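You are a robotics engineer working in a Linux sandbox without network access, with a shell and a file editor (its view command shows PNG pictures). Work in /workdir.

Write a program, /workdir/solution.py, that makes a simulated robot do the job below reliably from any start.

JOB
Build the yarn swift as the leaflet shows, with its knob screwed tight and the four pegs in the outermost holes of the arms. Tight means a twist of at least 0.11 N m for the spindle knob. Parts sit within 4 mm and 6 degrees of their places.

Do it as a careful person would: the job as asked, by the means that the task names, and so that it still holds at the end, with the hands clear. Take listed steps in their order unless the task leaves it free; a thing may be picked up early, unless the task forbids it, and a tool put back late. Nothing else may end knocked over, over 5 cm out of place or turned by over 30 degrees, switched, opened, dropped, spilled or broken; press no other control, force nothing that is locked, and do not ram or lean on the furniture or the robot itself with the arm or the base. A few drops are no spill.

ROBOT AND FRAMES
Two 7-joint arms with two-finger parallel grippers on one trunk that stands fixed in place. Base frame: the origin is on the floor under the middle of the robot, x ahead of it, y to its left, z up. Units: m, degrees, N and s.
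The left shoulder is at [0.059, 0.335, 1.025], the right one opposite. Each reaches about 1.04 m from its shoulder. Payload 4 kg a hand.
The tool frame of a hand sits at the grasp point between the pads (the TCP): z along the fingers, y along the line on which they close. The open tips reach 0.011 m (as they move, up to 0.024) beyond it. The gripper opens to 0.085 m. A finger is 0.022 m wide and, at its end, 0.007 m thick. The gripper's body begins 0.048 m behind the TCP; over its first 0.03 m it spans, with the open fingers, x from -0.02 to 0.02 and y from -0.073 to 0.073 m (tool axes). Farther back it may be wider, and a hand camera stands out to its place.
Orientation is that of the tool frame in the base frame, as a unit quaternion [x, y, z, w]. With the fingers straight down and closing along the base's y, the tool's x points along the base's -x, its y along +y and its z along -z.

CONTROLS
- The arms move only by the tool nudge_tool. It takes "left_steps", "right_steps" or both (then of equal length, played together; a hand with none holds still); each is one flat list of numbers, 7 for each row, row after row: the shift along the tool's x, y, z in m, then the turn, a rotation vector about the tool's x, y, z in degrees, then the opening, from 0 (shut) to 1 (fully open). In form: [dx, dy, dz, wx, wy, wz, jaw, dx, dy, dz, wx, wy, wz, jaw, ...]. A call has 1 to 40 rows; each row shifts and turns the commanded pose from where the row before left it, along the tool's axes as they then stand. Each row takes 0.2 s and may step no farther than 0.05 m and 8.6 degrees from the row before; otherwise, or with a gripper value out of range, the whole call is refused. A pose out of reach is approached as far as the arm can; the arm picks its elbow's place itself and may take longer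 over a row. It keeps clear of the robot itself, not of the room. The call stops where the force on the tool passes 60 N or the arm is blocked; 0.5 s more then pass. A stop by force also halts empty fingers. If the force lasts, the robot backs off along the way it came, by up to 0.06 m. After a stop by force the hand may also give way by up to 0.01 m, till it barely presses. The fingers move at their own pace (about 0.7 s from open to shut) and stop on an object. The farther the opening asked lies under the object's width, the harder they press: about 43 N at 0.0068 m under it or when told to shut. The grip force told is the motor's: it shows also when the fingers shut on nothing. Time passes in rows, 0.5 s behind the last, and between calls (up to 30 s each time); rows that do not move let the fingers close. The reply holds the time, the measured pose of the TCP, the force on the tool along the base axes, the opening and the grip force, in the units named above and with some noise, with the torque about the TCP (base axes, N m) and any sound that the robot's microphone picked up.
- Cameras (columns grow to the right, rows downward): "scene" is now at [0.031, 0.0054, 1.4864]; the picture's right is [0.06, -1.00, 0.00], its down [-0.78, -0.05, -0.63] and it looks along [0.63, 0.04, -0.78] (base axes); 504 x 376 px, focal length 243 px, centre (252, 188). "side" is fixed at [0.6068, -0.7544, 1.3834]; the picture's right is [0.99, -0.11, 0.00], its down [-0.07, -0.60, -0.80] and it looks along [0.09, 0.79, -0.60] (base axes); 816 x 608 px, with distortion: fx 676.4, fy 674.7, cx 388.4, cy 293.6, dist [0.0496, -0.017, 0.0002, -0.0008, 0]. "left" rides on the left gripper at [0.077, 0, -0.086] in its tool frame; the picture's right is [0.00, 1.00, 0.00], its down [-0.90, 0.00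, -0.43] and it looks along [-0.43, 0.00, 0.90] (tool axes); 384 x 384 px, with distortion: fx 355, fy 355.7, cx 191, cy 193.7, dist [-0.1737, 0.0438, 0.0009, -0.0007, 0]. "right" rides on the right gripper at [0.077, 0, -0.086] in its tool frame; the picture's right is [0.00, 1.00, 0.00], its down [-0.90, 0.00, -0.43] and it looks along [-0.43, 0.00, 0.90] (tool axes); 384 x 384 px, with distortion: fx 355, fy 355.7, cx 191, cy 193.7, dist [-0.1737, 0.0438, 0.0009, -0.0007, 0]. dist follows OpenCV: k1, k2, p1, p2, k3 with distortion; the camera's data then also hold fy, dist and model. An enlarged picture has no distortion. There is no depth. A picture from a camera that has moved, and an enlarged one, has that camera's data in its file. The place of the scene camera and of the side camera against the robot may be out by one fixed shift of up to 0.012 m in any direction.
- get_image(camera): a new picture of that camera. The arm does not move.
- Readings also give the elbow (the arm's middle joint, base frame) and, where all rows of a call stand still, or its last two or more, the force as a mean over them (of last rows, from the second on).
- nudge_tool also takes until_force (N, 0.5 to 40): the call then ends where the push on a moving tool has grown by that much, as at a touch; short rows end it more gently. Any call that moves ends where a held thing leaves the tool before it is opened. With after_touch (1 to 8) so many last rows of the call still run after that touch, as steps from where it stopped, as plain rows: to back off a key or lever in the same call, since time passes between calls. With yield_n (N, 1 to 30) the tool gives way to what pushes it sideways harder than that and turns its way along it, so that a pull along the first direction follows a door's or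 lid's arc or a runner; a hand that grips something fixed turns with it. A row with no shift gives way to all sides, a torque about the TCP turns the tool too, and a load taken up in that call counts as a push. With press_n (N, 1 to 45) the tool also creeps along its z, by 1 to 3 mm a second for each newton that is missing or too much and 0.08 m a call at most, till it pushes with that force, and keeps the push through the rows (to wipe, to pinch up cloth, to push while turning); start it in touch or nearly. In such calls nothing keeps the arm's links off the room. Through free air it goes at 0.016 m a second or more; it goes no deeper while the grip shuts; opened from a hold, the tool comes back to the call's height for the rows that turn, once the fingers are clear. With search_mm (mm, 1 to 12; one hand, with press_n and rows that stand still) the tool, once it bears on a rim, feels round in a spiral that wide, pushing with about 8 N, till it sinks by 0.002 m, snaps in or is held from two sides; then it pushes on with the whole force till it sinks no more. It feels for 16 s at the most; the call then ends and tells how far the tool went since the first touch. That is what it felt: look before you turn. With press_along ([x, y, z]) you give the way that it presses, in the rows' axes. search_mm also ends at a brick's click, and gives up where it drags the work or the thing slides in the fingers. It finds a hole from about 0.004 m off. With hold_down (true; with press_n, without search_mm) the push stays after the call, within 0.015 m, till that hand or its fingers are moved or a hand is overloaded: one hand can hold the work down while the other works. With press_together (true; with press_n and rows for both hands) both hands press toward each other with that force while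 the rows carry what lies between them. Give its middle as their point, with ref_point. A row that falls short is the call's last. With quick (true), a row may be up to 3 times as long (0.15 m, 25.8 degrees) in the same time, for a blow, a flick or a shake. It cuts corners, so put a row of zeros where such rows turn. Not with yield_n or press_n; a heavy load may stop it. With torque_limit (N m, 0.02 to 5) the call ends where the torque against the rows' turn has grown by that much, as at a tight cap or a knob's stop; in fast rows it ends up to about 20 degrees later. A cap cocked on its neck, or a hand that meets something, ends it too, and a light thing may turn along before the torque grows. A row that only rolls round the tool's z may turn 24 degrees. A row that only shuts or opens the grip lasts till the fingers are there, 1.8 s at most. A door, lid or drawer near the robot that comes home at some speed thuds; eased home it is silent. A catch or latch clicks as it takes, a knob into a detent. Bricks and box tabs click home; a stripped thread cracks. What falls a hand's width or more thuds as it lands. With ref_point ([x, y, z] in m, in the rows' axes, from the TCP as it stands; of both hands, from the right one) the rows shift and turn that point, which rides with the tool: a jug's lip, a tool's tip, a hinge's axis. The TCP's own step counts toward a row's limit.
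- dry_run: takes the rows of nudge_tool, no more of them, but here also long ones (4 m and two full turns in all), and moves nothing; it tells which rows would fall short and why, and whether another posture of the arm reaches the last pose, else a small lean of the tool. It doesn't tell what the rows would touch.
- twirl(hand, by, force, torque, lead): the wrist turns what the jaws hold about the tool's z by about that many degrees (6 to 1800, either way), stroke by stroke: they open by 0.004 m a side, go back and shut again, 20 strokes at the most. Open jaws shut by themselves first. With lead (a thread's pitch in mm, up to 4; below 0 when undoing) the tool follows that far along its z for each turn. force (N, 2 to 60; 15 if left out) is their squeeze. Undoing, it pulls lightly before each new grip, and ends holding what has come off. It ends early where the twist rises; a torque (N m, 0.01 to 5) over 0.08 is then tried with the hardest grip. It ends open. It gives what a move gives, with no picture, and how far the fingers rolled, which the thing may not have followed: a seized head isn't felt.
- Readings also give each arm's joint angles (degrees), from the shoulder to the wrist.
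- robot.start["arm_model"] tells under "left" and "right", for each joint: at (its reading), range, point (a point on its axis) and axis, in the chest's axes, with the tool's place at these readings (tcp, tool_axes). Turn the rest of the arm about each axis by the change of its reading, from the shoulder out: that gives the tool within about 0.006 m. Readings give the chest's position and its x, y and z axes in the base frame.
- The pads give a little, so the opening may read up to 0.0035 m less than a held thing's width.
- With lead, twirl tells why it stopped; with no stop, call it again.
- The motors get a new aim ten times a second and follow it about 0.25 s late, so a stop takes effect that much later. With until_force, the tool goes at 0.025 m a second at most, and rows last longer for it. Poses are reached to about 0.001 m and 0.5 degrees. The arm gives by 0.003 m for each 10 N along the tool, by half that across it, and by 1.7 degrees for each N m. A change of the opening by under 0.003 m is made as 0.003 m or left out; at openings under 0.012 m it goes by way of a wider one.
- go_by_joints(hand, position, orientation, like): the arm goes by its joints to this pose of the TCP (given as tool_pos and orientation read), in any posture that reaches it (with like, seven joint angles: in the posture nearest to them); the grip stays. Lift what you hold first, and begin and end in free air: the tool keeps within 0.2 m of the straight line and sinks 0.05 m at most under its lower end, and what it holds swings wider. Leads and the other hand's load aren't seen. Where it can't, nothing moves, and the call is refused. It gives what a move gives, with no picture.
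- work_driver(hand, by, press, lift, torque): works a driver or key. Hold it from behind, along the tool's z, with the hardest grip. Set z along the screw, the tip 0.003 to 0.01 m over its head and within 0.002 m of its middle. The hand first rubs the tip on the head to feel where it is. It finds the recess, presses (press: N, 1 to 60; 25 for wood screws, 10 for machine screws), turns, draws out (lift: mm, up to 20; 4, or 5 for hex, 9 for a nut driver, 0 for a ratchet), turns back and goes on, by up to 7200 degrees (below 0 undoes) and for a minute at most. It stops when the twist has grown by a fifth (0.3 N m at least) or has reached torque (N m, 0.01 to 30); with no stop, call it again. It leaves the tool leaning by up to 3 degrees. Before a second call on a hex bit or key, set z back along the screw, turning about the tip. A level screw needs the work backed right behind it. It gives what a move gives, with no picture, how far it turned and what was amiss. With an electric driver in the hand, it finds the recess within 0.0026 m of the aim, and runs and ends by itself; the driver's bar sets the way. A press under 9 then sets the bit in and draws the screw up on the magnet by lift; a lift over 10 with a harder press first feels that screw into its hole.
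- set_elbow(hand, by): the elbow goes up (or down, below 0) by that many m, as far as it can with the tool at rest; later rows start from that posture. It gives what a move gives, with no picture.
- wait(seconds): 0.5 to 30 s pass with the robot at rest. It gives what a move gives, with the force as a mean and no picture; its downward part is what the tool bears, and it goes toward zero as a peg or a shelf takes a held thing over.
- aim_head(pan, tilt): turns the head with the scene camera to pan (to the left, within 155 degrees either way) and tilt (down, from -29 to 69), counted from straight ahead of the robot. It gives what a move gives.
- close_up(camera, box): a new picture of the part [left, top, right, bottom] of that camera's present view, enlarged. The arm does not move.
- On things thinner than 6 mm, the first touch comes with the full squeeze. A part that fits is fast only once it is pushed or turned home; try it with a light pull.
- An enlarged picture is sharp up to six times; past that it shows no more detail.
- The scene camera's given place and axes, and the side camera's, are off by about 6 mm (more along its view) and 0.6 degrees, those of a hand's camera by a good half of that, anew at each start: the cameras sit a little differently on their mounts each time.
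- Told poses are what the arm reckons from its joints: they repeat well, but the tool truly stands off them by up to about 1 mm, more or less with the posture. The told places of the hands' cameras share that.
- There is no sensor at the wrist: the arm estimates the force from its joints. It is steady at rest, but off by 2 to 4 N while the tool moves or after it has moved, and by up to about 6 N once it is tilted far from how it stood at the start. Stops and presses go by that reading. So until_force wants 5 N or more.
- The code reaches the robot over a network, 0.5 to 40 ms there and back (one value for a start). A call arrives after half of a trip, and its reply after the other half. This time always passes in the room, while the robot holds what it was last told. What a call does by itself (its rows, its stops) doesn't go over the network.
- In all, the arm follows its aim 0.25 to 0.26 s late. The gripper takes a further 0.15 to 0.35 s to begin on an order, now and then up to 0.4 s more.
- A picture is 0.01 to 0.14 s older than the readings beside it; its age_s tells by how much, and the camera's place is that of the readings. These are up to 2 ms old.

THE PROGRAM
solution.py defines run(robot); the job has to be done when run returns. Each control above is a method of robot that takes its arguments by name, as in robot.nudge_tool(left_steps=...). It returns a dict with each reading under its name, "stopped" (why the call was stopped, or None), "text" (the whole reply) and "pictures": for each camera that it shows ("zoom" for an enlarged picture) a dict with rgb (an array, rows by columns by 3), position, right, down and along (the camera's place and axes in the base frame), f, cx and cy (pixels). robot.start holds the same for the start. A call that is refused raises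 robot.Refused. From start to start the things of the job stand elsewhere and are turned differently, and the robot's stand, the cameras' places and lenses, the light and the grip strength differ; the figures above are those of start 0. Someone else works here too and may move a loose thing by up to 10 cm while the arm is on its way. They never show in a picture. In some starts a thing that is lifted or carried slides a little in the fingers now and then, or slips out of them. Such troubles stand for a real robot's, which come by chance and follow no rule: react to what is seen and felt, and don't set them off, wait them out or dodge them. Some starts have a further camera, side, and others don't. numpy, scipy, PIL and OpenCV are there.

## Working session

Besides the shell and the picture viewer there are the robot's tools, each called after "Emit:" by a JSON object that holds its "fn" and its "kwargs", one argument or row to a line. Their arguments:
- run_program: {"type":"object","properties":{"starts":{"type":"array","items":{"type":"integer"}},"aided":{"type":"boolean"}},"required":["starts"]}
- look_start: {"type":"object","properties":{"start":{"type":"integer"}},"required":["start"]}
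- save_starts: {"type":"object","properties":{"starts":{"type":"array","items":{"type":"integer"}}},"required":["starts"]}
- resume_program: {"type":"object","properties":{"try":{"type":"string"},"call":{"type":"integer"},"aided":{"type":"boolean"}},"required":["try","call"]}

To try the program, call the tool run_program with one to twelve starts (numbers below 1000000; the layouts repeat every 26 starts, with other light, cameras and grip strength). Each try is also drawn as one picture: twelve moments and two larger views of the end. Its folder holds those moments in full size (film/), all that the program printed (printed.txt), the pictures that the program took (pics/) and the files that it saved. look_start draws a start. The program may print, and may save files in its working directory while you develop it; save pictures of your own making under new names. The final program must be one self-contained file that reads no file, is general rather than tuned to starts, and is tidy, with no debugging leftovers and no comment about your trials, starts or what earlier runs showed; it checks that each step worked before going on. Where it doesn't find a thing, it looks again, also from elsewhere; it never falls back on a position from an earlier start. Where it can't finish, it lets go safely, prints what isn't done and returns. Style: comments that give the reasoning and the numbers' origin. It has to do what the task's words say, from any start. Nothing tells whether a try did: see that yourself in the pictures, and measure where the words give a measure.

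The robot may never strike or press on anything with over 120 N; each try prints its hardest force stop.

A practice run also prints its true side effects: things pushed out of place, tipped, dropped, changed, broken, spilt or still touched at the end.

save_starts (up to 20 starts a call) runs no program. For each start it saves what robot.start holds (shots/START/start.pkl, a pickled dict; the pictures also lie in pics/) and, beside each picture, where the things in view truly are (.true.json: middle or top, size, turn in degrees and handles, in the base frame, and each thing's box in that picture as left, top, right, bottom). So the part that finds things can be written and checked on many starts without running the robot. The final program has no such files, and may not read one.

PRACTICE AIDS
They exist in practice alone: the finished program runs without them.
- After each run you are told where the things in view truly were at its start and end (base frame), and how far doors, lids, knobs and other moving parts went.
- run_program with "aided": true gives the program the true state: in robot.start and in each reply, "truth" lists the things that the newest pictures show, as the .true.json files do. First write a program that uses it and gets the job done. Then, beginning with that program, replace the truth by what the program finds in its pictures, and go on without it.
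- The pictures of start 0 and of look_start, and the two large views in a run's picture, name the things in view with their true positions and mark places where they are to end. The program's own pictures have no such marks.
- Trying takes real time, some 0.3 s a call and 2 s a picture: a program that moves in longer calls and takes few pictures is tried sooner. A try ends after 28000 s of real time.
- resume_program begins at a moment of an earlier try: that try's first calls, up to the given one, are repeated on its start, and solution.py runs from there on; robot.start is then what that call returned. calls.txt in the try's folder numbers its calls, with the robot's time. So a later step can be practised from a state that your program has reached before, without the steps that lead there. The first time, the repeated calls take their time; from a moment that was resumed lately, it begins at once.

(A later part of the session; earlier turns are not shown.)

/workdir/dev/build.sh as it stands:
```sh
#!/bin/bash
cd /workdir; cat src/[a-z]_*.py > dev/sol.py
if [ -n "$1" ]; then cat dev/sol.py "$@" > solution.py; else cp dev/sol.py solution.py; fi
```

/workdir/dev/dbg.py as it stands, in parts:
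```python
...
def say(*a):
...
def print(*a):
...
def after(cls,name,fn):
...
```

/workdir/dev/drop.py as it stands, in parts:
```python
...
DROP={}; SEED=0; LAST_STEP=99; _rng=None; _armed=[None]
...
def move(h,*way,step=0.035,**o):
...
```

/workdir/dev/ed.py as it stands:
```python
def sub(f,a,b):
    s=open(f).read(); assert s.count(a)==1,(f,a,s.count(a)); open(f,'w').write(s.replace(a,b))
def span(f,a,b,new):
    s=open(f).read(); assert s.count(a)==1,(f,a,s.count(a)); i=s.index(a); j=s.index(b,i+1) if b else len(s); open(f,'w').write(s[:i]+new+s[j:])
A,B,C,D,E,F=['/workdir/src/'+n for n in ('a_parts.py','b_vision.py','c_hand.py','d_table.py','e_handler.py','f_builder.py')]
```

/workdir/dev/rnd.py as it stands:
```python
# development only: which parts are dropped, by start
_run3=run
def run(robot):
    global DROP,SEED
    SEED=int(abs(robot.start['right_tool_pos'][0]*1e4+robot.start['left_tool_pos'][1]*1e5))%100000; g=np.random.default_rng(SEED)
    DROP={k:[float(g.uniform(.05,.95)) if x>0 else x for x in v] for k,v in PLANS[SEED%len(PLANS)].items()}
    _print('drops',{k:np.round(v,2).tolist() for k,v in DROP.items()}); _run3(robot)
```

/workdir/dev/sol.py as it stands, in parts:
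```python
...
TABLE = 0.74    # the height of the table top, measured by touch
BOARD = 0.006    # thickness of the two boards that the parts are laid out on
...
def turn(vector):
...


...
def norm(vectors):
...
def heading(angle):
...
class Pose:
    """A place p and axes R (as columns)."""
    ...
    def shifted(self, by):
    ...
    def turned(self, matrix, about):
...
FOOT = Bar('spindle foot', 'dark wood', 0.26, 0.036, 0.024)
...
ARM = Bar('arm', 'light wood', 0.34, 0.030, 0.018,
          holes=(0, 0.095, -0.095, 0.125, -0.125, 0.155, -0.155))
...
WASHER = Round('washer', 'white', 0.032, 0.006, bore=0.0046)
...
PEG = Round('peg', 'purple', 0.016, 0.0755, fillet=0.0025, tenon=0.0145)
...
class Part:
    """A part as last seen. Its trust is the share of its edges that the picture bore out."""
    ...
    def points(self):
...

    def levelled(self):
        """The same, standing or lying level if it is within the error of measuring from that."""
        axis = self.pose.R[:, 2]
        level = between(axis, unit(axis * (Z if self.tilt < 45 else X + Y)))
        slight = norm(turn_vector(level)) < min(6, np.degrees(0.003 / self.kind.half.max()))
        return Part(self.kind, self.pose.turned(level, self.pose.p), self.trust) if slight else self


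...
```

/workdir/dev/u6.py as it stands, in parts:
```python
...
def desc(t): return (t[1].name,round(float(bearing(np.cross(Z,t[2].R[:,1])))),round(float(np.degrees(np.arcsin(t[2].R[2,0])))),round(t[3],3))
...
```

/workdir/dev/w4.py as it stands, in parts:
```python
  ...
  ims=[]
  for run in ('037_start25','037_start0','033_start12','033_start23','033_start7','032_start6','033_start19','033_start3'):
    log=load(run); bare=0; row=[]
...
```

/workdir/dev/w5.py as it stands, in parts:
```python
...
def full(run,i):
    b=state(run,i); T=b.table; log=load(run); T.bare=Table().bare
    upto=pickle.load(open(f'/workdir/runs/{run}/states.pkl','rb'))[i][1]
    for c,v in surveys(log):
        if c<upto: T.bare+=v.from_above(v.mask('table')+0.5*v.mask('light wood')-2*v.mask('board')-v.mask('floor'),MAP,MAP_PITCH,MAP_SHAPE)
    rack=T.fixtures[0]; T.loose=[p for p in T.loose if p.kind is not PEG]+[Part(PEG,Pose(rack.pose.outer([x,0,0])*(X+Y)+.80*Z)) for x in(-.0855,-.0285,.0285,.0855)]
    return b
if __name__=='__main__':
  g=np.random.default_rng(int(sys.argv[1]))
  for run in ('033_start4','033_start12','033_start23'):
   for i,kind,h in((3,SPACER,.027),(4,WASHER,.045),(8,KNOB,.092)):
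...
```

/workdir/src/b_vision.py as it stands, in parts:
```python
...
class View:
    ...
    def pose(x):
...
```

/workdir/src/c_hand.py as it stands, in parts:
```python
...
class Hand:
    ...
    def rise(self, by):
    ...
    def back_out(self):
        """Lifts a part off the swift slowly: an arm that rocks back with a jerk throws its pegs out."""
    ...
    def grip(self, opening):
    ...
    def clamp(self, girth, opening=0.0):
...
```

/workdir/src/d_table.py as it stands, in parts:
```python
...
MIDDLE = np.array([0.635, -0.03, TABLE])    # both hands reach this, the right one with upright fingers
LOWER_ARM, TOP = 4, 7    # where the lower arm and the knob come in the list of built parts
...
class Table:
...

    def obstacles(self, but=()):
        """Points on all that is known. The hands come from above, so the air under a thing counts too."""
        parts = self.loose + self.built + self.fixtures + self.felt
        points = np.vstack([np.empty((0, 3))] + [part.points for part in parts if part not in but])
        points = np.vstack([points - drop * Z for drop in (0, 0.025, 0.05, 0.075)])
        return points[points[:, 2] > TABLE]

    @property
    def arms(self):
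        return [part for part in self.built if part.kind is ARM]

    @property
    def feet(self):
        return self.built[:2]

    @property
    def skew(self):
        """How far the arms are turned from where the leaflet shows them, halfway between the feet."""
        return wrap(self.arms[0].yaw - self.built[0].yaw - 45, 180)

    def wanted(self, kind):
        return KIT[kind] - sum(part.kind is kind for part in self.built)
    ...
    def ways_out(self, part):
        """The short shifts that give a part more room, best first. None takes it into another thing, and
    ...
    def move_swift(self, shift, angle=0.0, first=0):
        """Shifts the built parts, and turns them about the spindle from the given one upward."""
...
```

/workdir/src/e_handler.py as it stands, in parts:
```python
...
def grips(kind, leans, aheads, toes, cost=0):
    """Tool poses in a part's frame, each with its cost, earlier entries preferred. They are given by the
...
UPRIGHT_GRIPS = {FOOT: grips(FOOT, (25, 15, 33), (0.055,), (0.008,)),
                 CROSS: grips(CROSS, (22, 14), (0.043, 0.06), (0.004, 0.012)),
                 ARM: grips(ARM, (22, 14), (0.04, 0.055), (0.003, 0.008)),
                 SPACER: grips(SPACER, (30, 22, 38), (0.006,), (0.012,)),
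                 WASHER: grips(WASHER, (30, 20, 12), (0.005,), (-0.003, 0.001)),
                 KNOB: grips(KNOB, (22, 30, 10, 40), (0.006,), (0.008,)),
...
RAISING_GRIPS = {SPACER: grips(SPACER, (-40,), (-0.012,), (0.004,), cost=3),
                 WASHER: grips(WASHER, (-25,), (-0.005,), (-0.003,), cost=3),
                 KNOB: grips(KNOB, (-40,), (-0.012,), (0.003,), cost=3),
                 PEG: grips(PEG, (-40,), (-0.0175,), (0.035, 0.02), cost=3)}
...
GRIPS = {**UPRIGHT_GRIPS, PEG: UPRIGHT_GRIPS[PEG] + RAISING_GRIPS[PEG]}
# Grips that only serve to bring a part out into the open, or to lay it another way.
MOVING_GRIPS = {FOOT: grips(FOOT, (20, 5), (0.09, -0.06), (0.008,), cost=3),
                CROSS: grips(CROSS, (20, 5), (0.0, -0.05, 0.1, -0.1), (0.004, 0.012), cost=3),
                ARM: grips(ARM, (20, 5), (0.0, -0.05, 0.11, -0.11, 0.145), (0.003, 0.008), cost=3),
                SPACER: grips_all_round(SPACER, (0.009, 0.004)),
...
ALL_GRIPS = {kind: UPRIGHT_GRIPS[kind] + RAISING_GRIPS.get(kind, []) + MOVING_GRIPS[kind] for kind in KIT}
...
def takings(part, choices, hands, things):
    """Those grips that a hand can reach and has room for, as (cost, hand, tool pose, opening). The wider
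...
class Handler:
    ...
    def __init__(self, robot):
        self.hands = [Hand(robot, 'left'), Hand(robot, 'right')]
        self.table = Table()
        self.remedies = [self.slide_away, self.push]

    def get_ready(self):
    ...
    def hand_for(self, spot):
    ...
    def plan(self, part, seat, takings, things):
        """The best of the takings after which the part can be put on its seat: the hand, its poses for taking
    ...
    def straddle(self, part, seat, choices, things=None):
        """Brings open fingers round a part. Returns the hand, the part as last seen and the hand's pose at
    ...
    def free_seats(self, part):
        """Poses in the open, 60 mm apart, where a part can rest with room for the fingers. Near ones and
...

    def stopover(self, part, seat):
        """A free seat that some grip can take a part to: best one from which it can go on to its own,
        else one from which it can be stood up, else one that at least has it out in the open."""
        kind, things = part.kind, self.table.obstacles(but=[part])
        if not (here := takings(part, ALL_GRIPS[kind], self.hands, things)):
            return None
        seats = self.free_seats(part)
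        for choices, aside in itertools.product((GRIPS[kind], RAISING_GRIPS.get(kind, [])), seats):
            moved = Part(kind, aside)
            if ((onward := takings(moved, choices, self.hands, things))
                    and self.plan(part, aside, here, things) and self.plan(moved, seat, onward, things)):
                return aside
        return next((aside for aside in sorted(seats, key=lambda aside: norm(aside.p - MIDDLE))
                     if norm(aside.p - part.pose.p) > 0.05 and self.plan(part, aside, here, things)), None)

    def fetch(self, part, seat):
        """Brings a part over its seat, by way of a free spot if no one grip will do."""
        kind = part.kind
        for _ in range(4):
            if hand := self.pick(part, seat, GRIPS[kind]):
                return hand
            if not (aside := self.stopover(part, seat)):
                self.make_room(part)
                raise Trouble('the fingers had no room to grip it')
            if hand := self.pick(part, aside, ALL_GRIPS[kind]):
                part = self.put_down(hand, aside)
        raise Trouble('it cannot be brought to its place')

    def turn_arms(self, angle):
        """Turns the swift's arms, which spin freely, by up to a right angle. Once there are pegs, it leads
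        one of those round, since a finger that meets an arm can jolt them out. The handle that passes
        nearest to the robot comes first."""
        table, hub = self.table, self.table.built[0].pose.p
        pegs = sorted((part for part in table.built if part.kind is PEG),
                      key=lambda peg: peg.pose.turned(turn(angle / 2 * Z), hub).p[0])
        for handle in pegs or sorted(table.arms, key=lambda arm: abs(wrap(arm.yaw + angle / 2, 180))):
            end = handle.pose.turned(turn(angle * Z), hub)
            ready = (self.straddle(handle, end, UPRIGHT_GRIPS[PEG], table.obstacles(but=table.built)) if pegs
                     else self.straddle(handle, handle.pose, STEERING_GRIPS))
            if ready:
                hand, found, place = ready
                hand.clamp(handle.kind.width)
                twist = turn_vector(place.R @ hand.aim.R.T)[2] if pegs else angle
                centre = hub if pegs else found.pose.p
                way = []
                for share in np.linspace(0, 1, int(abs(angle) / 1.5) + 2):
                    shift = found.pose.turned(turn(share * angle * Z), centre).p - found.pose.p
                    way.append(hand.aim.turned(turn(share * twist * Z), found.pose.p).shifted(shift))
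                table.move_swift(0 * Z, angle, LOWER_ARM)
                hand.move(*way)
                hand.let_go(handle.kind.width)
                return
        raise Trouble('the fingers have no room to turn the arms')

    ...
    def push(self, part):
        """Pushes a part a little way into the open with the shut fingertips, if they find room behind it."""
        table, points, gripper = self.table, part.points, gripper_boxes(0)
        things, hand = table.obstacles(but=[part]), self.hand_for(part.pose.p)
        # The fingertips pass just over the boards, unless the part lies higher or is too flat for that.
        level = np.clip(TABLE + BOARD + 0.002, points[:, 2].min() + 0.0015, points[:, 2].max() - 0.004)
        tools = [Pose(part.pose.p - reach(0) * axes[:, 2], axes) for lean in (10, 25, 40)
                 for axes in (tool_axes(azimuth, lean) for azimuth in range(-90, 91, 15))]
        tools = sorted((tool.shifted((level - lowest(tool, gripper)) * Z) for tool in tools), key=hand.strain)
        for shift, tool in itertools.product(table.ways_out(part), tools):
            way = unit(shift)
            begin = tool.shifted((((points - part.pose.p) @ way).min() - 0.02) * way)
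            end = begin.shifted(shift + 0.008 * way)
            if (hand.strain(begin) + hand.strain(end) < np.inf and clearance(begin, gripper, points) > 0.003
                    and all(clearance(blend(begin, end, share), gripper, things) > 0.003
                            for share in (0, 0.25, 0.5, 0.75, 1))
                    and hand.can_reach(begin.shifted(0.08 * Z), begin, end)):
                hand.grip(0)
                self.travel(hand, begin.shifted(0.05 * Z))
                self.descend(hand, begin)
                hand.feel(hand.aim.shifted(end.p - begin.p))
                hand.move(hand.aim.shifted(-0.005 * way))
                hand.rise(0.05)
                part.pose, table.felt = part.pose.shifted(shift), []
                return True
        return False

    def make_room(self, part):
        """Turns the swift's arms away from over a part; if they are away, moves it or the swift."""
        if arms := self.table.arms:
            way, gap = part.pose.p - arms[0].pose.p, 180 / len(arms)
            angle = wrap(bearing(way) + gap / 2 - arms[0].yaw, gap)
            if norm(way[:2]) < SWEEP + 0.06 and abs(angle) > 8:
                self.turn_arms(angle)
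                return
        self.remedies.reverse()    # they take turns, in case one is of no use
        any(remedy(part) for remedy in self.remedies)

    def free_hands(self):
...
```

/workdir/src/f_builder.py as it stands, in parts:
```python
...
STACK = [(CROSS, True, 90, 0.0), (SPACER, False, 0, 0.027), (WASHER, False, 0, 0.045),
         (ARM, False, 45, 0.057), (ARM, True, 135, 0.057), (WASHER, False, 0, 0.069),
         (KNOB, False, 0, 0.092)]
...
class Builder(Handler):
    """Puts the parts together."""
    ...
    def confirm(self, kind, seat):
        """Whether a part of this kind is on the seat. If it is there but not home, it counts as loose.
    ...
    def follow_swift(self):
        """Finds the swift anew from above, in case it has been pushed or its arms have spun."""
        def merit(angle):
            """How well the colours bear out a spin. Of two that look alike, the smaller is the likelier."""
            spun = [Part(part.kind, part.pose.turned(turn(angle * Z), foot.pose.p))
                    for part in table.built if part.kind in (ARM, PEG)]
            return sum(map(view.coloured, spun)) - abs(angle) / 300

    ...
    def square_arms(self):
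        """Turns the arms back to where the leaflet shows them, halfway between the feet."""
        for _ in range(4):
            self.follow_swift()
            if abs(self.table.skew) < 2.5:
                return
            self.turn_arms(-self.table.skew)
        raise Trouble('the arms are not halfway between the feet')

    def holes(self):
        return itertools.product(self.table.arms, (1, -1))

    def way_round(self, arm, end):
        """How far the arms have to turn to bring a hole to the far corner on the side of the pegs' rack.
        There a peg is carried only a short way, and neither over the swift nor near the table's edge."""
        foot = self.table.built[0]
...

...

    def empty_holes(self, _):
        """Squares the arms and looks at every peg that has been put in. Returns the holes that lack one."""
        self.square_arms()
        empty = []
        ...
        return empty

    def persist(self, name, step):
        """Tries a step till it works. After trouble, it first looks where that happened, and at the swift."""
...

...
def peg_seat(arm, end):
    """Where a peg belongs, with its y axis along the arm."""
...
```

View /workdir/pics/m.png

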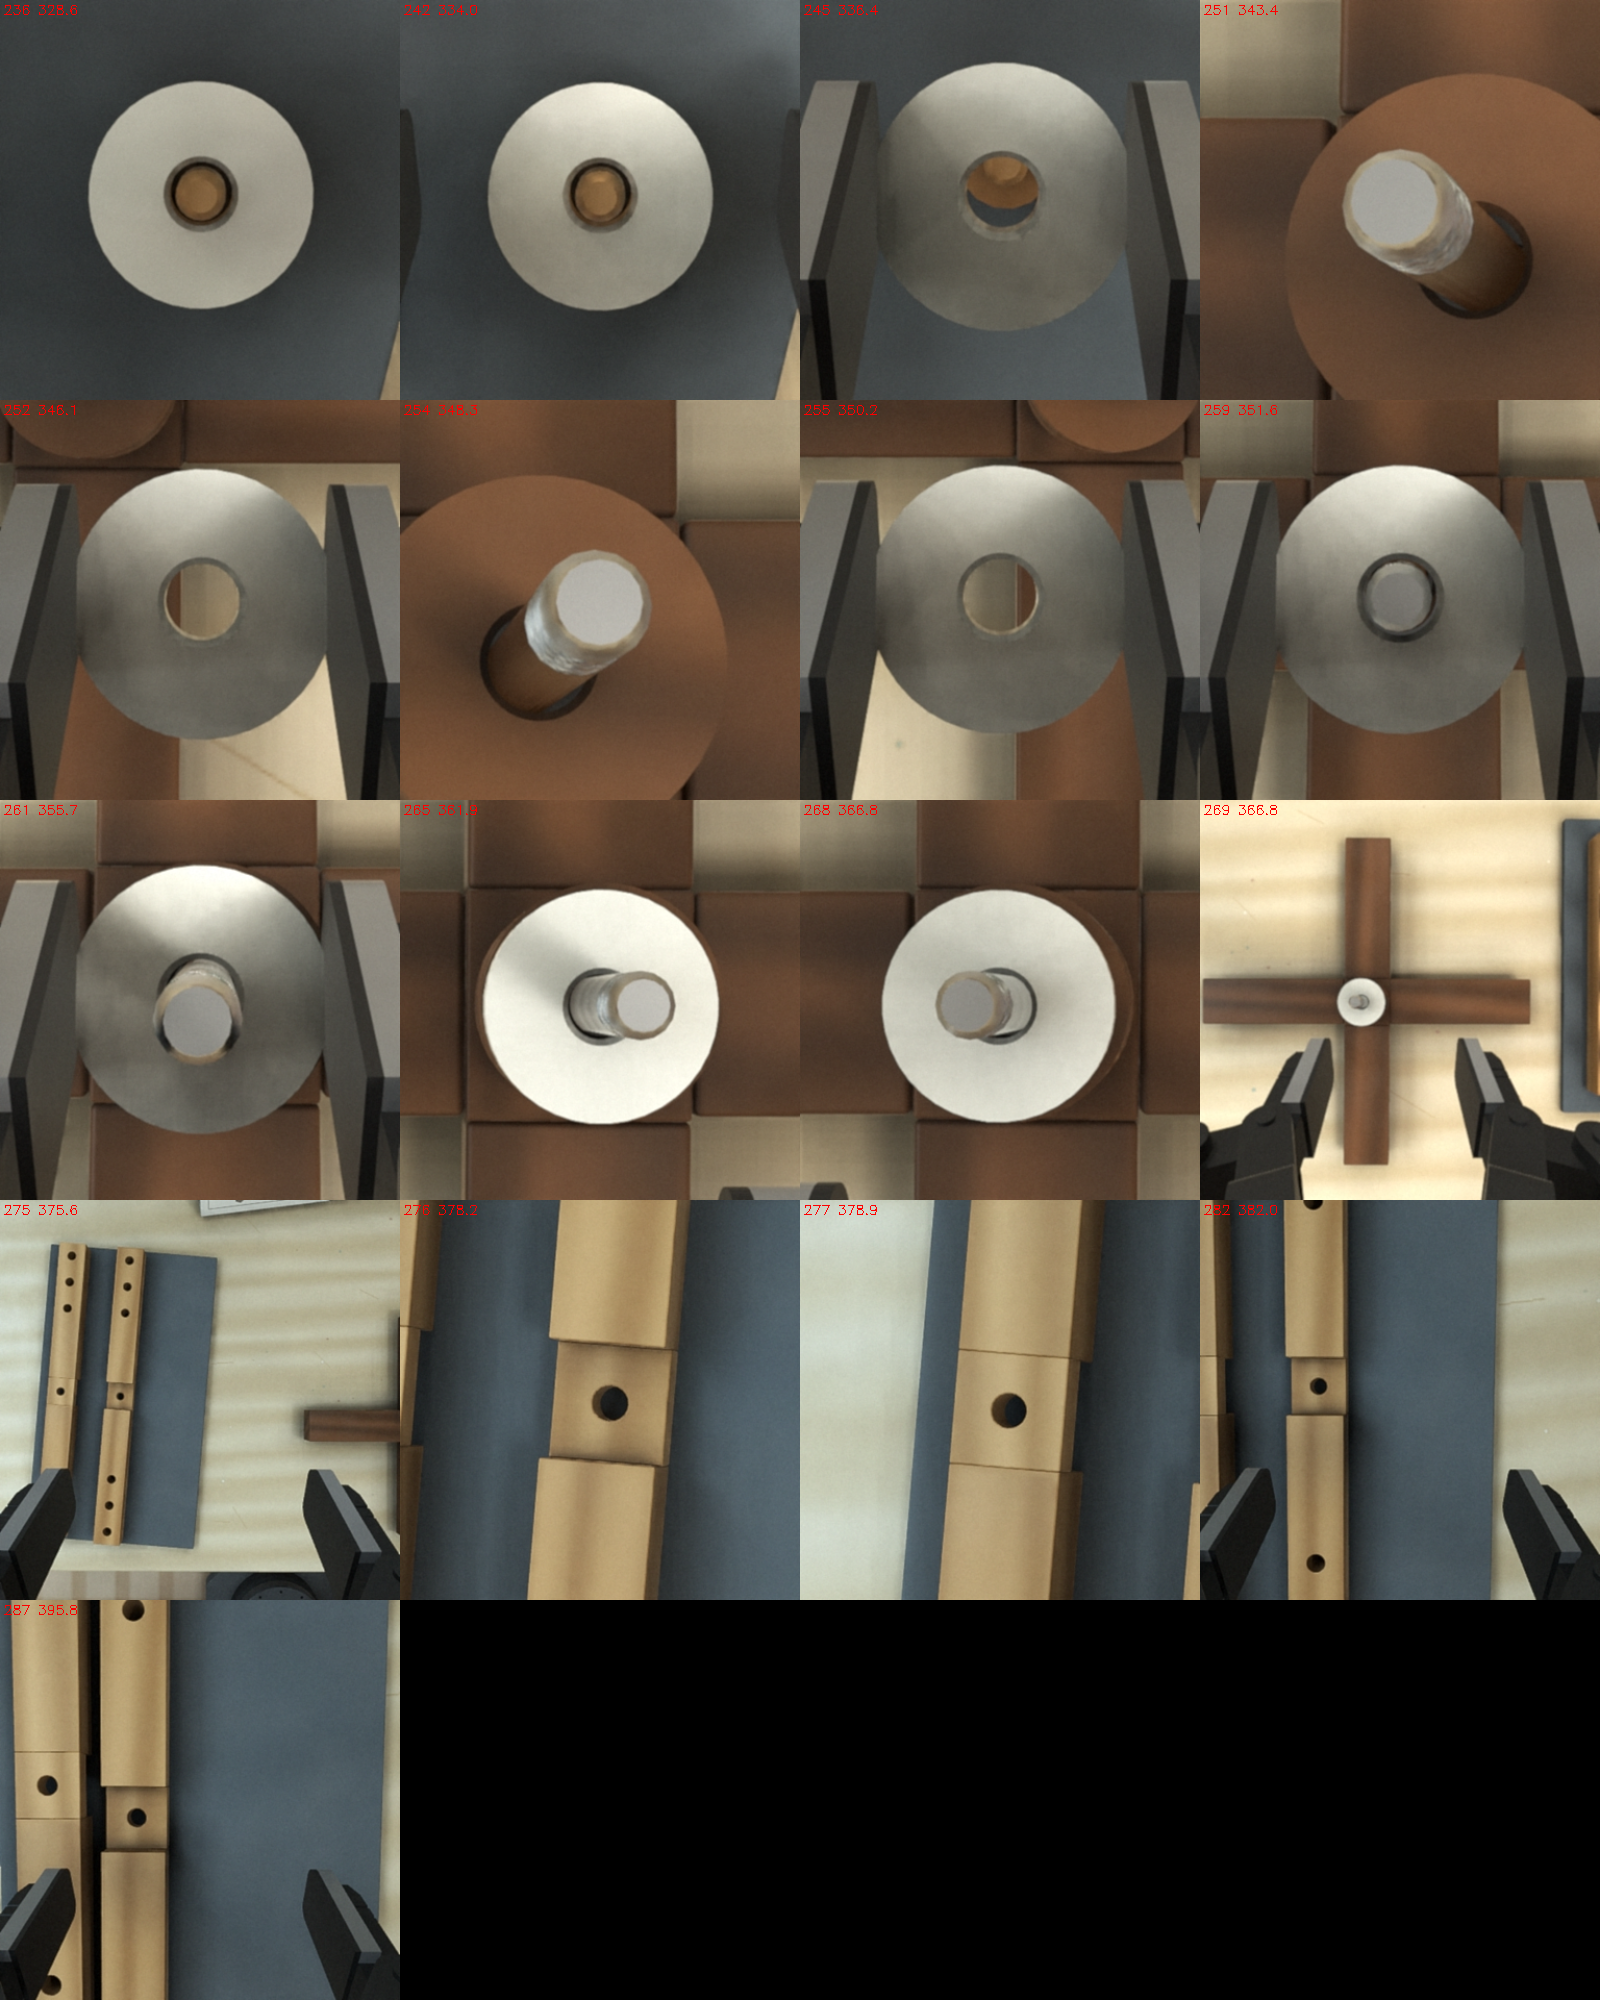

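```bash
cd /workdir && PYTHONPATH=dev python3 - <<'E'
from ed import *
sub(A,'''    def levelled(self):
''','''    def gap(self, other):
        return norm(self.points[:, None] - other.points).min()

    def levelled(self):
''')
sub(E,"        self.remedies = [self.slide_away, self.push]\n",
"""        self.remedies = itertools.cycle([self.move_neighbour, self.push, self.slide_away])
""")
span(E,"    def stopover(self, part, seat):","    def fetch(self, part, seat):",'''    def asides(self, part):
        """The free seats for a loose part. A bar is long for them, and may also just be shifted."""
        shifts = self.table.ways_out(part) if isinstance(part.kind, Bar) else []
        return [part.pose.shifted(shift) for shift in shifts] + self.free_seats(part)

    def stopover(self, part, seat):
        """A free seat that some grip can take a part to: best one from which it can go on to its own,
        else one from which it can be stood up, else one that at least has it out in the open."""
        kind, things = part.kind, self.table.obstacles(but=[part])
        if not (here := takings(part, ALL_GRIPS[kind], self.hands, things)):
            return None
        seats = self.asides(part)
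        for choices, aside in itertools.product((GRIPS[kind], RAISING_GRIPS.get(kind, [])), seats):
            moved = Part(kind, aside)
            if ((onward := takings(moved, choices, self.hands, things))
                    and self.plan(part, aside, here, things) and self.plan(moved, seat, onward, things)):
                return aside
        return next((aside for aside in sorted(seats, key=lambda aside: norm(aside.p - MIDDLE))
                     if norm(aside.p - part.pose.p) > 0.05 and self.plan(part, aside, here, things)), None)

    def set_aside(self, part, aside):
        """Moves a loose part to a free seat, and returns it as it lies then."""
        hand = self.pick(part, aside, ALL_GRIPS[part.kind])
        return self.put_down(hand, aside) if hand else part

''')
sub(E,'''            if hand := self.pick(part, aside, ALL_GRIPS[kind]):
                part = self.put_down(hand, aside)
''','''            part = self.set_aside(part, aside)
''')
sub(E,'''        things, hand = table.obstacles(but=[part]), self.hand_for(part.pose.p)
''','''        if part.tilt < 6 and part.kind in (PEG, WASHER) and part.pose.p[2] > TABLE + 2 * BOARD:
            return False    # it sits in the rack or on its post, and would take the board along
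        things, hand = table.obstacles(but=[part]), self.hand_for(part.pose.p)
''')
sub(E,'''    def make_room(self, part):
        """Turns the swift's arms away from over a part; if they are away, moves it or the swift."""
''','''    def move_neighbour(self, part):
        """Moves away a loose part that lies closer to this one than a finger needs, if there is one."""
        for other in sorted(self.table.loose, key=part.gap):
            if other is not part and part.gap(other) < 0.025:
                things = self.table.obstacles(but=[other])
                here = takings(other, ALL_GRIPS[other.kind], self.hands, things)
                for aside in self.asides(other):
                    if part.gap(Part(other.kind, aside)) > 0.03 and self.plan(other, aside, here, things):
                        self.set_aside(other, aside)
                        return True
                if self.push(other):
                    return True
        return False

    def make_room(self, part):
        """Turns the swift's arms away from over a part; if they are away, moves what is next to it, the part
        itself or the swift. These remedies take turns, in case one is of no use."""
''')
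sub(E,'''        self.remedies.reverse()    # they take turns, in case one is of no use
        any(remedy(part) for remedy in self.remedies)
''','''        any(remedy(part) for remedy in itertools.islice(self.remedies, 3))
''')
span(F,"    def empty_holes(self, _):","    def persist(",'''    def check_pegs(self):
        """Looks at every peg that has been put in: a jolt of the arms can throw them out again."""
        for peg in self.table.pegs:
            self.table.built.remove(peg)
            self.confirm(PEG, peg.pose)

    def empty_holes(self, _):
        """Squares the arms, and returns the holes that lack a peg."""
        self.square_arms()
        self.check_pegs()
        return [hole for hole in itertools.product(self.table.arms, (1, -1))
                if all(norm(peg.pose.p - peg_seat(*hole).p) > 0.02 for peg in self.table.pegs)]

''')
span(F,"    def holes(self):","    def way_round(","")
sub(F,'''                    self.follow_swift()
                return step(attempt)
''','''                    self.follow_swift()
                    self.check_pegs()
                return step(attempt)
''')
sub(D,'''    @property
    def feet(self):
''','''    @property
    def pegs(self):
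        return [part for part in self.built if part.kind is PEG]

    @property
    def feet(self):
''')
sub(E,'''        pegs = sorted((part for part in table.built if part.kind is PEG),
                      key=lambda peg: peg.pose.turned(turn(angle / 2 * Z), hub).p[0])
''','''        pegs = sorted(table.pegs, key=lambda peg: peg.pose.turned(turn(angle / 2 * Z), hub).p[0])
''')
sub(F,'''                    for part in table.built if part.kind in (ARM, PEG)]''','''                    for part in table.arms + table.pegs]''')
E
dev/build.sh; cd dev; cat > x5.py <<'E'
# kinematic Monte Carlo: one loose part is shifted by up to 10 cm; can every part still be fetched?
from u6 import *
from w5 import full
import sys, copy
class Mock(Builder):
    def travel(s,h,g,goes=0): pass
    def make_way(s,h=None): pass
    def descend(s,h,t): s.acts.append('push')
    def pick(s,part,seat,choices):
        th=s.table.obstacles([part]); pl=s.plan(part,seat,takings(part,choices,s.hands,th),th)
        if not pl: return None
        s.table.loose.remove(part); s._p=part; return pl[0]
    def put_down(s,h,seat):
        p=Part(s._p.kind,seat); s.table.loose.append(p); s.acts.append('aside '+p.kind.name[:3]+('v' if p.flipped else '')); return p
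    def slide_swift(s,sh): s.table.move_swift(sh); s.acts.append('slide')
    def turn_arms(s,a): s.table.move_swift(0*Z,a,LOWER_ARM); s.acts.append('turn')
def mock(b0):
    b=Mock(b0.hands[0].robot); T=b.table; b.acts=[]
    for a in('loose','built','fixtures'): setattr(T,a,[Part(p.kind,p.pose,p.trust) for p in getattr(b0.table,a)])
    T.bare=b0.table.bare
    for h in b.hands:
        for n in('grip','feel','move','rise'): setattr(h,n,lambda *a,**k:None)
    return b
if __name__=='__main__':
  g=np.random.default_rng(int(sys.argv[1])); steps=[int(x) for x in sys.argv[2].split(',')]; N=int(sys.argv[3])
  for run in ('033_start4','033_start12','033_start23','033_start10','033_start16','033_start19'):
   for i in steps:
    kind,flipped,angle,h=STACK[i-2]; b0=full(run,i)
    for n in range(N):
        b=mock(b0); T=b.table
        mine=lambda:sorted((p for p in T.loose if p.kind is kind and p.flipped==flipped),key=lambda p:p.pose.p[0])[0]
        for _ in range(3000):
            cand=[p for p in T.loose if p.kind not in(PEG,WASHER) and norm(p.pose.p-mine().pose.p)<.2]
            m=cand[g.integers(len(cand))]; sh=g.uniform(.02,.1)*heading(g.uniform(0,360)); q=Part(m.kind,m.pose.shifted(sh))
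            if q.pose.p[0]<.53 or q.points[:,0].max()>.93: continue
            d=min(q.gap(o) for o in T.loose+T.built+T.fixtures if o is not m and norm(o.pose.p-q.pose.p)<.4)
            dm=d if m is mine() else q.gap(mine())
            if d>.006 and dm<.018: break
        else: continue
        m.pose=q.pose; t=time.process_time(); ok=False
        for att in range(11):
            foot=T.built[0]; seat=Pose(foot.pose.p+h*Z,turn((T.built[-1].yaw+90 if flipped else foot.yaw+angle)*Z)@turn(180*flipped*X))
            try: b.fetch(mine(),seat); ok=True; break
            except Trouble as e: pass
        print(run,kind.name,'v'*flipped,'moved',m.kind.name,'v'*int(m.flipped),(sh*1000).round()[:2],'gap %.0f'%(dm*1000),'OK' if ok else 'FAIL',att,b.acts,'%.0fs'%(time.process_time()-t),flush=True)
E
(timeout 500 python3 x5.py 1 5 5 > /tmp/a.txt 2>&1 &) ; timeout 500 python3 x5.py 2 2 4 > /tmp/b.txt 2>&1; sleep 20; cat /tmp/a.txt /tmp/b.txt
```

```text
033_start4 arm  moved arm  [-25.  18.] gap 17 OK 1 ['aside armv'] 0s
033_start4 arm  moved arm v [ 13. -29.] gap 7 OK 1 ['push', 'aside arm'] 1s
033_start4 arm  moved arm v [-24. -29.] gap 8 OK 1 ['push', 'aside arm'] 1s
033_start4 arm  moved arm  [-27.  21.] gap 14 OK 1 ['aside armv'] 1s
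033_start4 arm  moved arm v [-19. -21.] gap 15 OK 1 ['aside armv'] 0s
033_start12 arm  moved arm  [-1. 26.] gap 11 OK 1 ['push', 'aside arm'] 1s
033_start12 arm  moved arm  [-70.  20.] gap 14 OK 0 [] 0s
033_start12 arm  moved arm v [ 48. -19.] gap 16 OK 0 [] 0s
033_start12 arm  moved arm  [ 5. 30.] gap 7 FAIL 10 ['push'] 14s
033_start12 arm  moved arm v [-94. -24.] gap 17 OK 0 [] 0s
033_start23 arm  moved arm v [-67. -32.] gap 7 OK 0 ['aside arm'] 0s
033_start23 arm  moved arm  [41. 27.] gap 9 OK 1 ['aside armv'] 0s
033_start23 arm  moved arm  [-32.  19.] gap 12 OK 1 ['aside armv'] 0s
033_start23 arm  moved arm  [22. 19.] gap 16 OK 1 ['aside armv'] 0s
033_start23 arm  moved arm v [-19. -20.] gap 15 OK 1 ['aside armv'] 0s
033_start10 arm  moved arm  [68. 14.] gap 14 OK 1 ['aside armv'] 0s
033_start10 arm  moved arm v [-60. -23.] gap 7 OK 1 ['aside armv'] 0s
033_start10 arm  moved arm  [-53.  27.] gap 14 OK 0 ['aside arm'] 0s
033_start10 arm  moved arm  [-32.  24.] gap 16 OK 0 ['aside arm'] 0s
033_start10 arm  moved arm  [68. 21.] gap 8 OK 1 ['aside armv'] 0s
033_start16 arm  moved arm  [-83.  18.] gap 17 OK 0 ['aside arm'] 0s
033_start16 arm  moved arm  [-22.  18.] gap 17 OK 1 ['aside armv'] 0s
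033_start16 arm  moved arm v [-58. -29.] gap 7 OK 1 ['aside armv'] 0s
033_start16 arm  moved arm v [ 47. -27.] gap 9 OK 0 ['aside arm'] 0s
033_start16 arm  moved arm  [-5. 21.] gap 14 OK 1 ['aside armv'] 0s
033_start19 arm  moved arm  [11. 19.] gap 14 OK 0 [] 0s
033_start19 arm  moved arm  [11. 19.] gap 13 OK 0 [] 0s
033_start19 arm  moved arm  [32. 21.] gap 12 OK 0 [] 0s
033_start19 arm  moved arm v [  3. -23.] gap 10 OK 0 [] 0s
033_start19 arm  moved arm v [-49. -27.] gap 8 OK 0 [] 0s
033_start4 cross foot v moved arm  [-71. -25.] gap 11 OK 1 ['aside arm'] 1s
033_start4 cross foot v moved arm  [ 36. -23.] gap 11 OK 1 ['aside arm'] 1s
033_start4 cross foot v moved cross foot v [-48.  17.] gap 17 OK 0 [] 0s
033_start4 cross foot v moved arm  [-82. -25.] gap 11 OK 0 ['aside crov'] 0s
033_start12 cross foot v moved arm  [-49. -30.] gap 7 OK 1 ['aside arm'] 1s
033_start12 cross foot v moved cross foot v [-27. -55.] gap 7 OK 0 ['aside crov'] 0s
033_start12 cross foot v moved cross foot v [19. 28.] gap 8 OK 1 ['aside arm'] 1s
033_start12 cross foot v moved cross foot v [41. 26.] gap 11 OK 1 ['aside arm'] 1s
033_start23 cross foot v moved cross foot v [-33. -78.] gap 16 OK 0 [] 0s
033_start23 cross foot v moved cross foot v [ 10. -87.] gap 12 OK 0 ['aside crov'] 0s
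033_start23 cross foot v moved arm  [ 34. -20.] gap 10 OK 0 [] 0s
033_start23 cross foot v moved cross foot v [-56. -75.] gap 17 OK 0 [] 0s
033_start10 cross foot v moved arm  [  2. -20.] gap 14 OK 0 [] 0s
033_start10 cross foot v moved arm  [ 10. -26.] gap 9 OK 0 [] 0s
033_start10 cross foot v moved cross foot v [15. 22.] gap 11 OK 0 [] 0s
033_start10 cross foot v moved cross foot v [17. 24.] gap 8 OK 0 [] 0s
033_start16 cross foot v moved cross foot v [-87.  17.] gap 15 OK 0 ['aside crov'] 0s
033_start16 cross foot v moved arm  [-24. -15.] gap 18 OK 1 ['aside arm'] 1s
033_start16 cross foot v moved arm  [ 31. -24.] gap 9 OK 1 ['aside arm'] 1s
033_start16 cross foot v moved arm  [ 20. -19.] gap 14 OK 1 ['aside arm'] 1s
033_start19 cross foot v moved cross foot v [-22.  12.] gap 16 OK 0 [] 0s
033_start19 cross foot v moved cross foot v [-51.  14.] gap 12 OK 0 ['aside crov'] 0s
033_start19 cross foot v moved cross foot v [64. 30.] gap 6 OK 0 ['aside crov'] 0s
033_start19 cross foot v moved arm  [-65. -25.] gap 10 OK 0 ['aside crov'] 0s
```

```bash
cd /workdir/dev && cat > x6.py <<'E'
from x5 import *
for run in ('033_start12','033_start4','033_start23','033_start16','033_start10'):
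  b0=full(run,5)
  for dx in (-.02,-.005,.005,.015,.03):
    b=mock(b0); T=b.table; u=[p for p in T.loose if p.kind is ARM and not p.flipped][0]; v=[p for p in T.loose if p.kind is ARM and p.flipped][0]
    u.pose=u.pose.shifted([dx,0,0])
    while u.gap(v)>.008: u.pose=u.pose.shifted(.001*Y)
    seat=Pose(T.built[0].pose.p+.057*Z,turn((T.built[0].yaw+45)*Z)); ok=False
    mine=lambda:[p for p in T.loose if p.kind is ARM and not p.flipped][0]
    for att in range(4):
        try: b.fetch(mine(),seat); ok=True; break
        except Trouble as e: pass
    print(run,dx,ok,att,b.acts,[(p.pose.p*1000).round()[:2].tolist() for p in T.loose if p.kind is ARM],flush=True)
    if not ok:
        u=mine(); v=[p for p in T.loose if p.kind is ARM and p.flipped][0]
        for p in (u,v): print('   ',np.array(T.ways_out(p)).round(3).tolist(),[desc(t) for t in takings(p,ALL_GRIPS[ARM],b.hands,T.obstacles([p]))])
E
python3 x6.py
```

```text
033_start12 -0.02 True 1 ['push', 'aside arm'] [[740.0, 318.0]]
033_start12 -0.005 True 1 ['push', 'aside arm'] [[740.0, 318.0]]
033_start12 0.005 False 3 ['push'] [[708.0, 279.0], [740.0, 318.0]]
    [[0.003, -0.08, 0.0], [0.003, -0.06, 0.0], [0.002, -0.04, 0.0], [0.001, -0.02, 0.0], [-0.08, -0.003, 0.0], [-0.06, -0.003, 0.0], [-0.04, -0.002, 0.0], [-0.02, -0.001, 0.0]] []
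    [[-0.002, 0.04, 0.0], [-0.001, 0.02, 0.0], [-0.002, 0.06, 0.0], [-0.003, 0.08, 0.0], [-0.08, -0.003, 0.0]] []
033_start12 0.015 False 3 ['push'] [[738.0, 280.0], [701.0, 316.0]]
    [[0.003, -0.08, 0.0], [0.003, -0.06, 0.0], [0.002, -0.04, 0.0], [0.001, -0.02, 0.0]] []
    [[-0.002, 0.04, 0.0], [-0.001, 0.02, 0.0], [-0.002, 0.06, 0.0], [-0.003, 0.08, 0.0], [-0.08, -0.003, 0.0], [-0.06, -0.002, 0.0], [-0.04, -0.002, 0.0], [-0.02, -0.001, 0.0]] []
033_start12 0.03 False 3 [] [[733.0, 280.0], [701.0, 316.0]]
    [[0.003, -0.08, 0.0], [0.003, -0.06, 0.0], [0.002, -0.04, 0.0], [0.001, -0.02, 0.0], [-0.08, -0.003, 0.0]] []
    [[-0.002, 0.04, 0.0], [-0.001, 0.02, 0.0], [-0.002, 0.06, 0.0], [-0.003, 0.08, 0.0], [-0.08, -0.003, 0.0], [-0.06, -0.002, 0.0], [-0.04, -0.002, 0.0], [-0.02, -0.001, 0.0]] []
033_start4 -0.02 True 1 ['push', 'aside arm'] [[732.0, 370.0]]
033_start4 -0.005 True 1 ['push', 'aside arm'] [[732.0, 370.0]]
033_start4 0.005 True 2 ['push', 'push', 'aside arm'] [[732.0, 370.0]]
033_start4 0.015 True 1 ['push', 'aside arm'] [[692.0, 369.0]]
033_start4 0.03 True 1 ['push', 'aside arm'] [[692.0, 369.0]]
033_start23 -0.02 True 1 ['push', 'aside arm'] [[739.0, 364.0]]
033_start23 -0.005 True 1 ['push', 'aside arm'] [[739.0, 364.0]]
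033_start23 0.005 False 3 ['push'] [[708.0, 324.0], [739.0, 364.0]]
    [[0.005, -0.08, 0.0], [0.004, -0.06, 0.0], [0.003, -0.04, 0.0], [0.001, -0.02, 0.0], [-0.08, -0.005, 0.0], [-0.06, -0.004, 0.0], [-0.04, -0.003, 0.0], [-0.02, -0.001, 0.0]] []
    [[-0.003, 0.04, 0.0], [-0.001, 0.02, 0.0], [-0.004, 0.06, 0.0], [-0.005, 0.08, 0.0]] []
033_start23 0.015 False 3 ['push'] [[738.0, 326.0], [699.0, 362.0]]
    [[0.005, -0.08, 0.0], [0.004, -0.06, 0.0], [0.003, -0.04, 0.0], [0.001, -0.02, 0.0]] []
    [[-0.003, 0.04, 0.0], [-0.001, 0.02, 0.0], [-0.004, 0.06, 0.0], [-0.005, 0.08, 0.0], [-0.08, -0.005, 0.0], [-0.06, -0.004, 0.0], [-0.04, -0.003, 0.0], [-0.02, -0.001, 0.0]] []
033_start23 0.03 False 3 [] [[733.0, 326.0], [699.0, 362.0]]
    [[0.005, -0.08, 0.0], [0.004, -0.06, 0.0], [0.003, -0.04, 0.0], [0.001, -0.02, 0.0]] []
    [[-0.003, 0.04, 0.0], [-0.001, 0.02, 0.0], [-0.004, 0.06, 0.0], [-0.005, 0.08, 0.0], [-0.08, -0.005, 0.0], [-0.06, -0.004, 0.0], [-0.04, -0.003, 0.0], [-0.02, -0.001, 0.0]] []
033_start16 -0.02 True 1 ['push', 'aside arm'] [[737.0, 363.0]]
033_start16 -0.005 True 1 ['push', 'aside arm'] [[737.0, 363.0]]
033_start16 0.005 True 2 ['push', 'push', 'aside arm'] [[737.0, 363.0]]
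033_start16 0.015 True 1 ['push', 'aside arm'] [[697.0, 363.0]]
033_start16 0.03 True 1 ['push', 'aside arm'] [[697.0, 363.0]]
033_start10 -0.02 True 1 ['push', 'aside arm'] [[737.0, 348.0]]
033_start10 -0.005 True 1 ['push', 'aside arm'] [[737.0, 348.0]]
033_start10 0.005 False 3 ['push'] [[696.0, 315.0], [737.0, 348.0]]
    [[-0.009, -0.08, 0.0], [-0.007, -0.06, 0.0], [-0.004, -0.04, 0.0], [-0.002, -0.02, 0.0], [-0.08, 0.009, 0.0], [-0.06, 0.007, 0.0], [-0.04, 0.004, 0.0], [-0.02, 0.002, 0.0]] []
    [[0.004, 0.04, 0.0], [0.002, 0.02, 0.0], [0.007, 0.06, 0.0], [0.009, 0.08, 0.0]] []
033_start10 0.015 False 3 ['push'] [[706.0, 314.0], [737.0, 348.0]]
    [[-0.009, -0.08, 0.0], [-0.007, -0.06, 0.0], [-0.004, -0.04, 0.0], [-0.002, -0.02, 0.0], [-0.08, 0.009, 0.0], [-0.06, 0.007, 0.0], [-0.04, 0.004, 0.0], [-0.02, 0.002, 0.0]] []
    [[0.004, 0.04, 0.0], [0.002, 0.02, 0.0], [0.007, 0.06, 0.0], [0.009, 0.08, 0.0], [-0.08, 0.009, 0.0]] []
033_start10 0.03 True 2 ['push', 'aside armv'] [[702.0, 392.0]]
```

```bash
cd /workdir && PYTHONPATH=dev python3 - <<'E'
from ed import *
sub(E,"grips(FOOT, (20, 5), (0.09, -0.06), (0.008,), cost=3)","grips(FOOT, (20, 5), (0.09, -0.06, 0.122), (0.008,), cost=3)")
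sub(E,"(0.0, -0.05, 0.1, -0.1), (0.004, 0.012), cost=3)","(0.0, -0.05, 0.1, -0.1, 0.122), (0.004, 0.012), cost=3)")
sub(E,"(0.0, -0.05, 0.11, -0.11, 0.145), (0.003, 0.008), cost=3)","(0.0, -0.05, 0.11, -0.11, 0.145, 0.162), (0.003, 0.008), cost=3)")
E
dev/build.sh; cd dev; python3 x6.py | grep -v True; (timeout 520 python3 x5.py 3 3,4 3 > /tmp/a.txt 2>&1 &) ; timeout 520 python3 x5.py 4 8 5 > /tmp/b.txt 2>&1; sleep 10; cat /tmp/a.txt /tmp/b.txt
```

```text
033_start4 spacer  moved spacer  [-56.  26.] gap 7 OK 0 [] 0s
033_start4 spacer  moved spacer  [ 35. -28.] gap 9 OK 0 [] 0s
033_start4 spacer  moved spacer  [ 30. -31.] gap 15 OK 0 [] 0s
Traceback (most recent call last):
  File "/workdir/dev/x5.py", line 34, in <module>
    m=cand[g.integers(len(cand))]; sh=g.uniform(.02,.1)*heading(g.uniform(0,360)); q=Part(m.kind,m.pose.shifted(sh))
           ~~~~~~~~~~^^^^^^^^^^^
  File "numpy/random/_generator.pyx", line 677, in numpy.random._generator.Generator.integers
  File "numpy/random/_bounded_integers.pyx", line 1334, in numpy.random._bounded_integers._rand_int64
ValueError: high <= 0
033_start4 knob  moved knob  [ 58. -15.] gap 17 OK 0 [] 0s
033_start4 knob  moved knob  [34. 18.] gap 10 OK 0 [] 0s
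033_start4 knob  moved knob  [38. -9.] gap 18 OK 0 [] 0s
033_start4 knob  moved knob  [86. -7.] gap 8 OK 0 [] 0s
033_start4 knob  moved knob  [35. 38.] gap 9 OK 0 [] 0s
033_start12 knob  moved knob  [57. 56.] gap 11 OK 0 [] 1s
033_start12 knob  moved knob  [ 75. -24.] gap 11 OK 0 [] 0s
033_start12 knob  moved knob  [ 88. -25.] gap 12 OK 0 [] 0s
033_start12 knob  moved knob  [38. 13.] gap 13 OK 0 [] 0s
033_start12 knob  moved knob  [ 73. -22.] gap 9 OK 0 [] 0s
033_start23 knob  moved knob  [35. 17.] gap 12 OK 0 [] 0s
033_start23 knob  moved knob  [-97.  18.] gap 14 OK 0 [] 0s
033_start23 knob  moved knob  [-50.  23.] gap 7 OK 0 [] 0s
033_start23 knob  moved knob  [-5. 24.] gap 6 OK 0 [] 0s
033_start23 knob  moved knob  [55. 22.] gap 8 OK 0 [] 0s
033_start10 knob  moved knob  [37. 18.] gap 11 OK 0 [] 0s
033_start10 knob  moved knob  [71. 11.] gap 16 OK 0 [] 0s
033_start10 knob  moved knob  [-24.  21.] gap 8 OK 0 [] 0s
033_start10 knob  moved knob  [54. 15.] gap 13 OK 0 [] 0s
033_start10 knob  moved knob  [-85.  24.] gap 6 OK 0 [] 0s
033_start16 knob  moved knob  [47. 37.] gap 12 OK 0 [] 0s
033_start16 knob  moved knob  [40. 50.] gap 6 OK 0 [] 0s
033_start16 knob  moved knob  [68. 39.] gap 10 OK 0 [] 0s
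033_start16 knob  moved knob  [32. 73.] gap 9 OK 0 [] 0s
033_start16 knob  moved knob  [32. 65.] gap 9 OK 0 [] 0s
033_start19 knob  moved knob  [-46.  38.] gap 16 OK 0 [] 1s
033_start19 knob  moved knob  [43. 44.] gap 9 OK 0 [] 1s
033_start19 knob  moved knob  [23. 43.] gap 9 OK 0 [] 1s
033_start19 knob  moved knob  [-72.  40.] gap 14 OK 0 [] 0s
033_start19 knob  moved knob  [-45.  37.] gap 17 OK 0 [] 0s
```

```bash
cd /workdir/dev && sed -i 's/            m=cand\[g.integers/            if not cand: continue\n            m=cand[g.integers/; s/norm(p.pose.p-mine().pose.p)<.2\]/norm(p.pose.p-mine().pose.p)<.25]/' x5.py && (timeout 520 python3 x5.py 3 3 4 > /tmp/a.txt 2>&1 &) ; cd /workdir/dev; timeout 520 python3 x5.py 4 4,7 3 > /tmp/b.txt 2>&1; sleep 10; cat /tmp/a.txt /tmp/b.txt | grep -v "OK 0 \[\]"; cat /tmp/a.txt /tmp/b.txt | wc -l
```

```text
42
```

```bash
cd /workdir && cat >> dev/drop.py <<'E'
_set_peg=Builder.set_peg
def set_peg(b,arm,end,attempt):
    r=_set_peg(b,arm,end,attempt)
    if DROP.get('throw') and len(b.table.pegs)>=2+(SEED//3)%2:
        share=DROP.pop('throw')[0]; peg=max(b.table.pegs,key=lambda p:p.pose.p[0]+.1*p.pose.p[1])
        ready=b.straddle(peg,peg.pose,UPRIGHT_GRIPS[PEG],b.table.obstacles(but=b.table.built))
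        if ready:
            h=ready[0]; h.clamp(PEG.width); h.back_out(); h.move(h.aim.shifted(.035*heading(360*share))); h.grip(.04); h.rise(.06); print('THROWN',h.pose.p)
    return r
Builder.set_peg=set_peg
after(Builder,'move_neighbour',lambda r,b,p:say('  neighbour',r))
E
cat > dev/cfg.py <<'E'
LAST_STEP=99
PLANS=[{'throw':[1]},{'lay knob':[-1],'peg':[0,1]},{'spacer':[1],'peg':[1,0,0,1]}]
E
dev/build.sh dev/dbg.py dev/drop.py dev/rnd.py dev/cfg.py && python3 -c "import solution"
```

```text
(no output)
```

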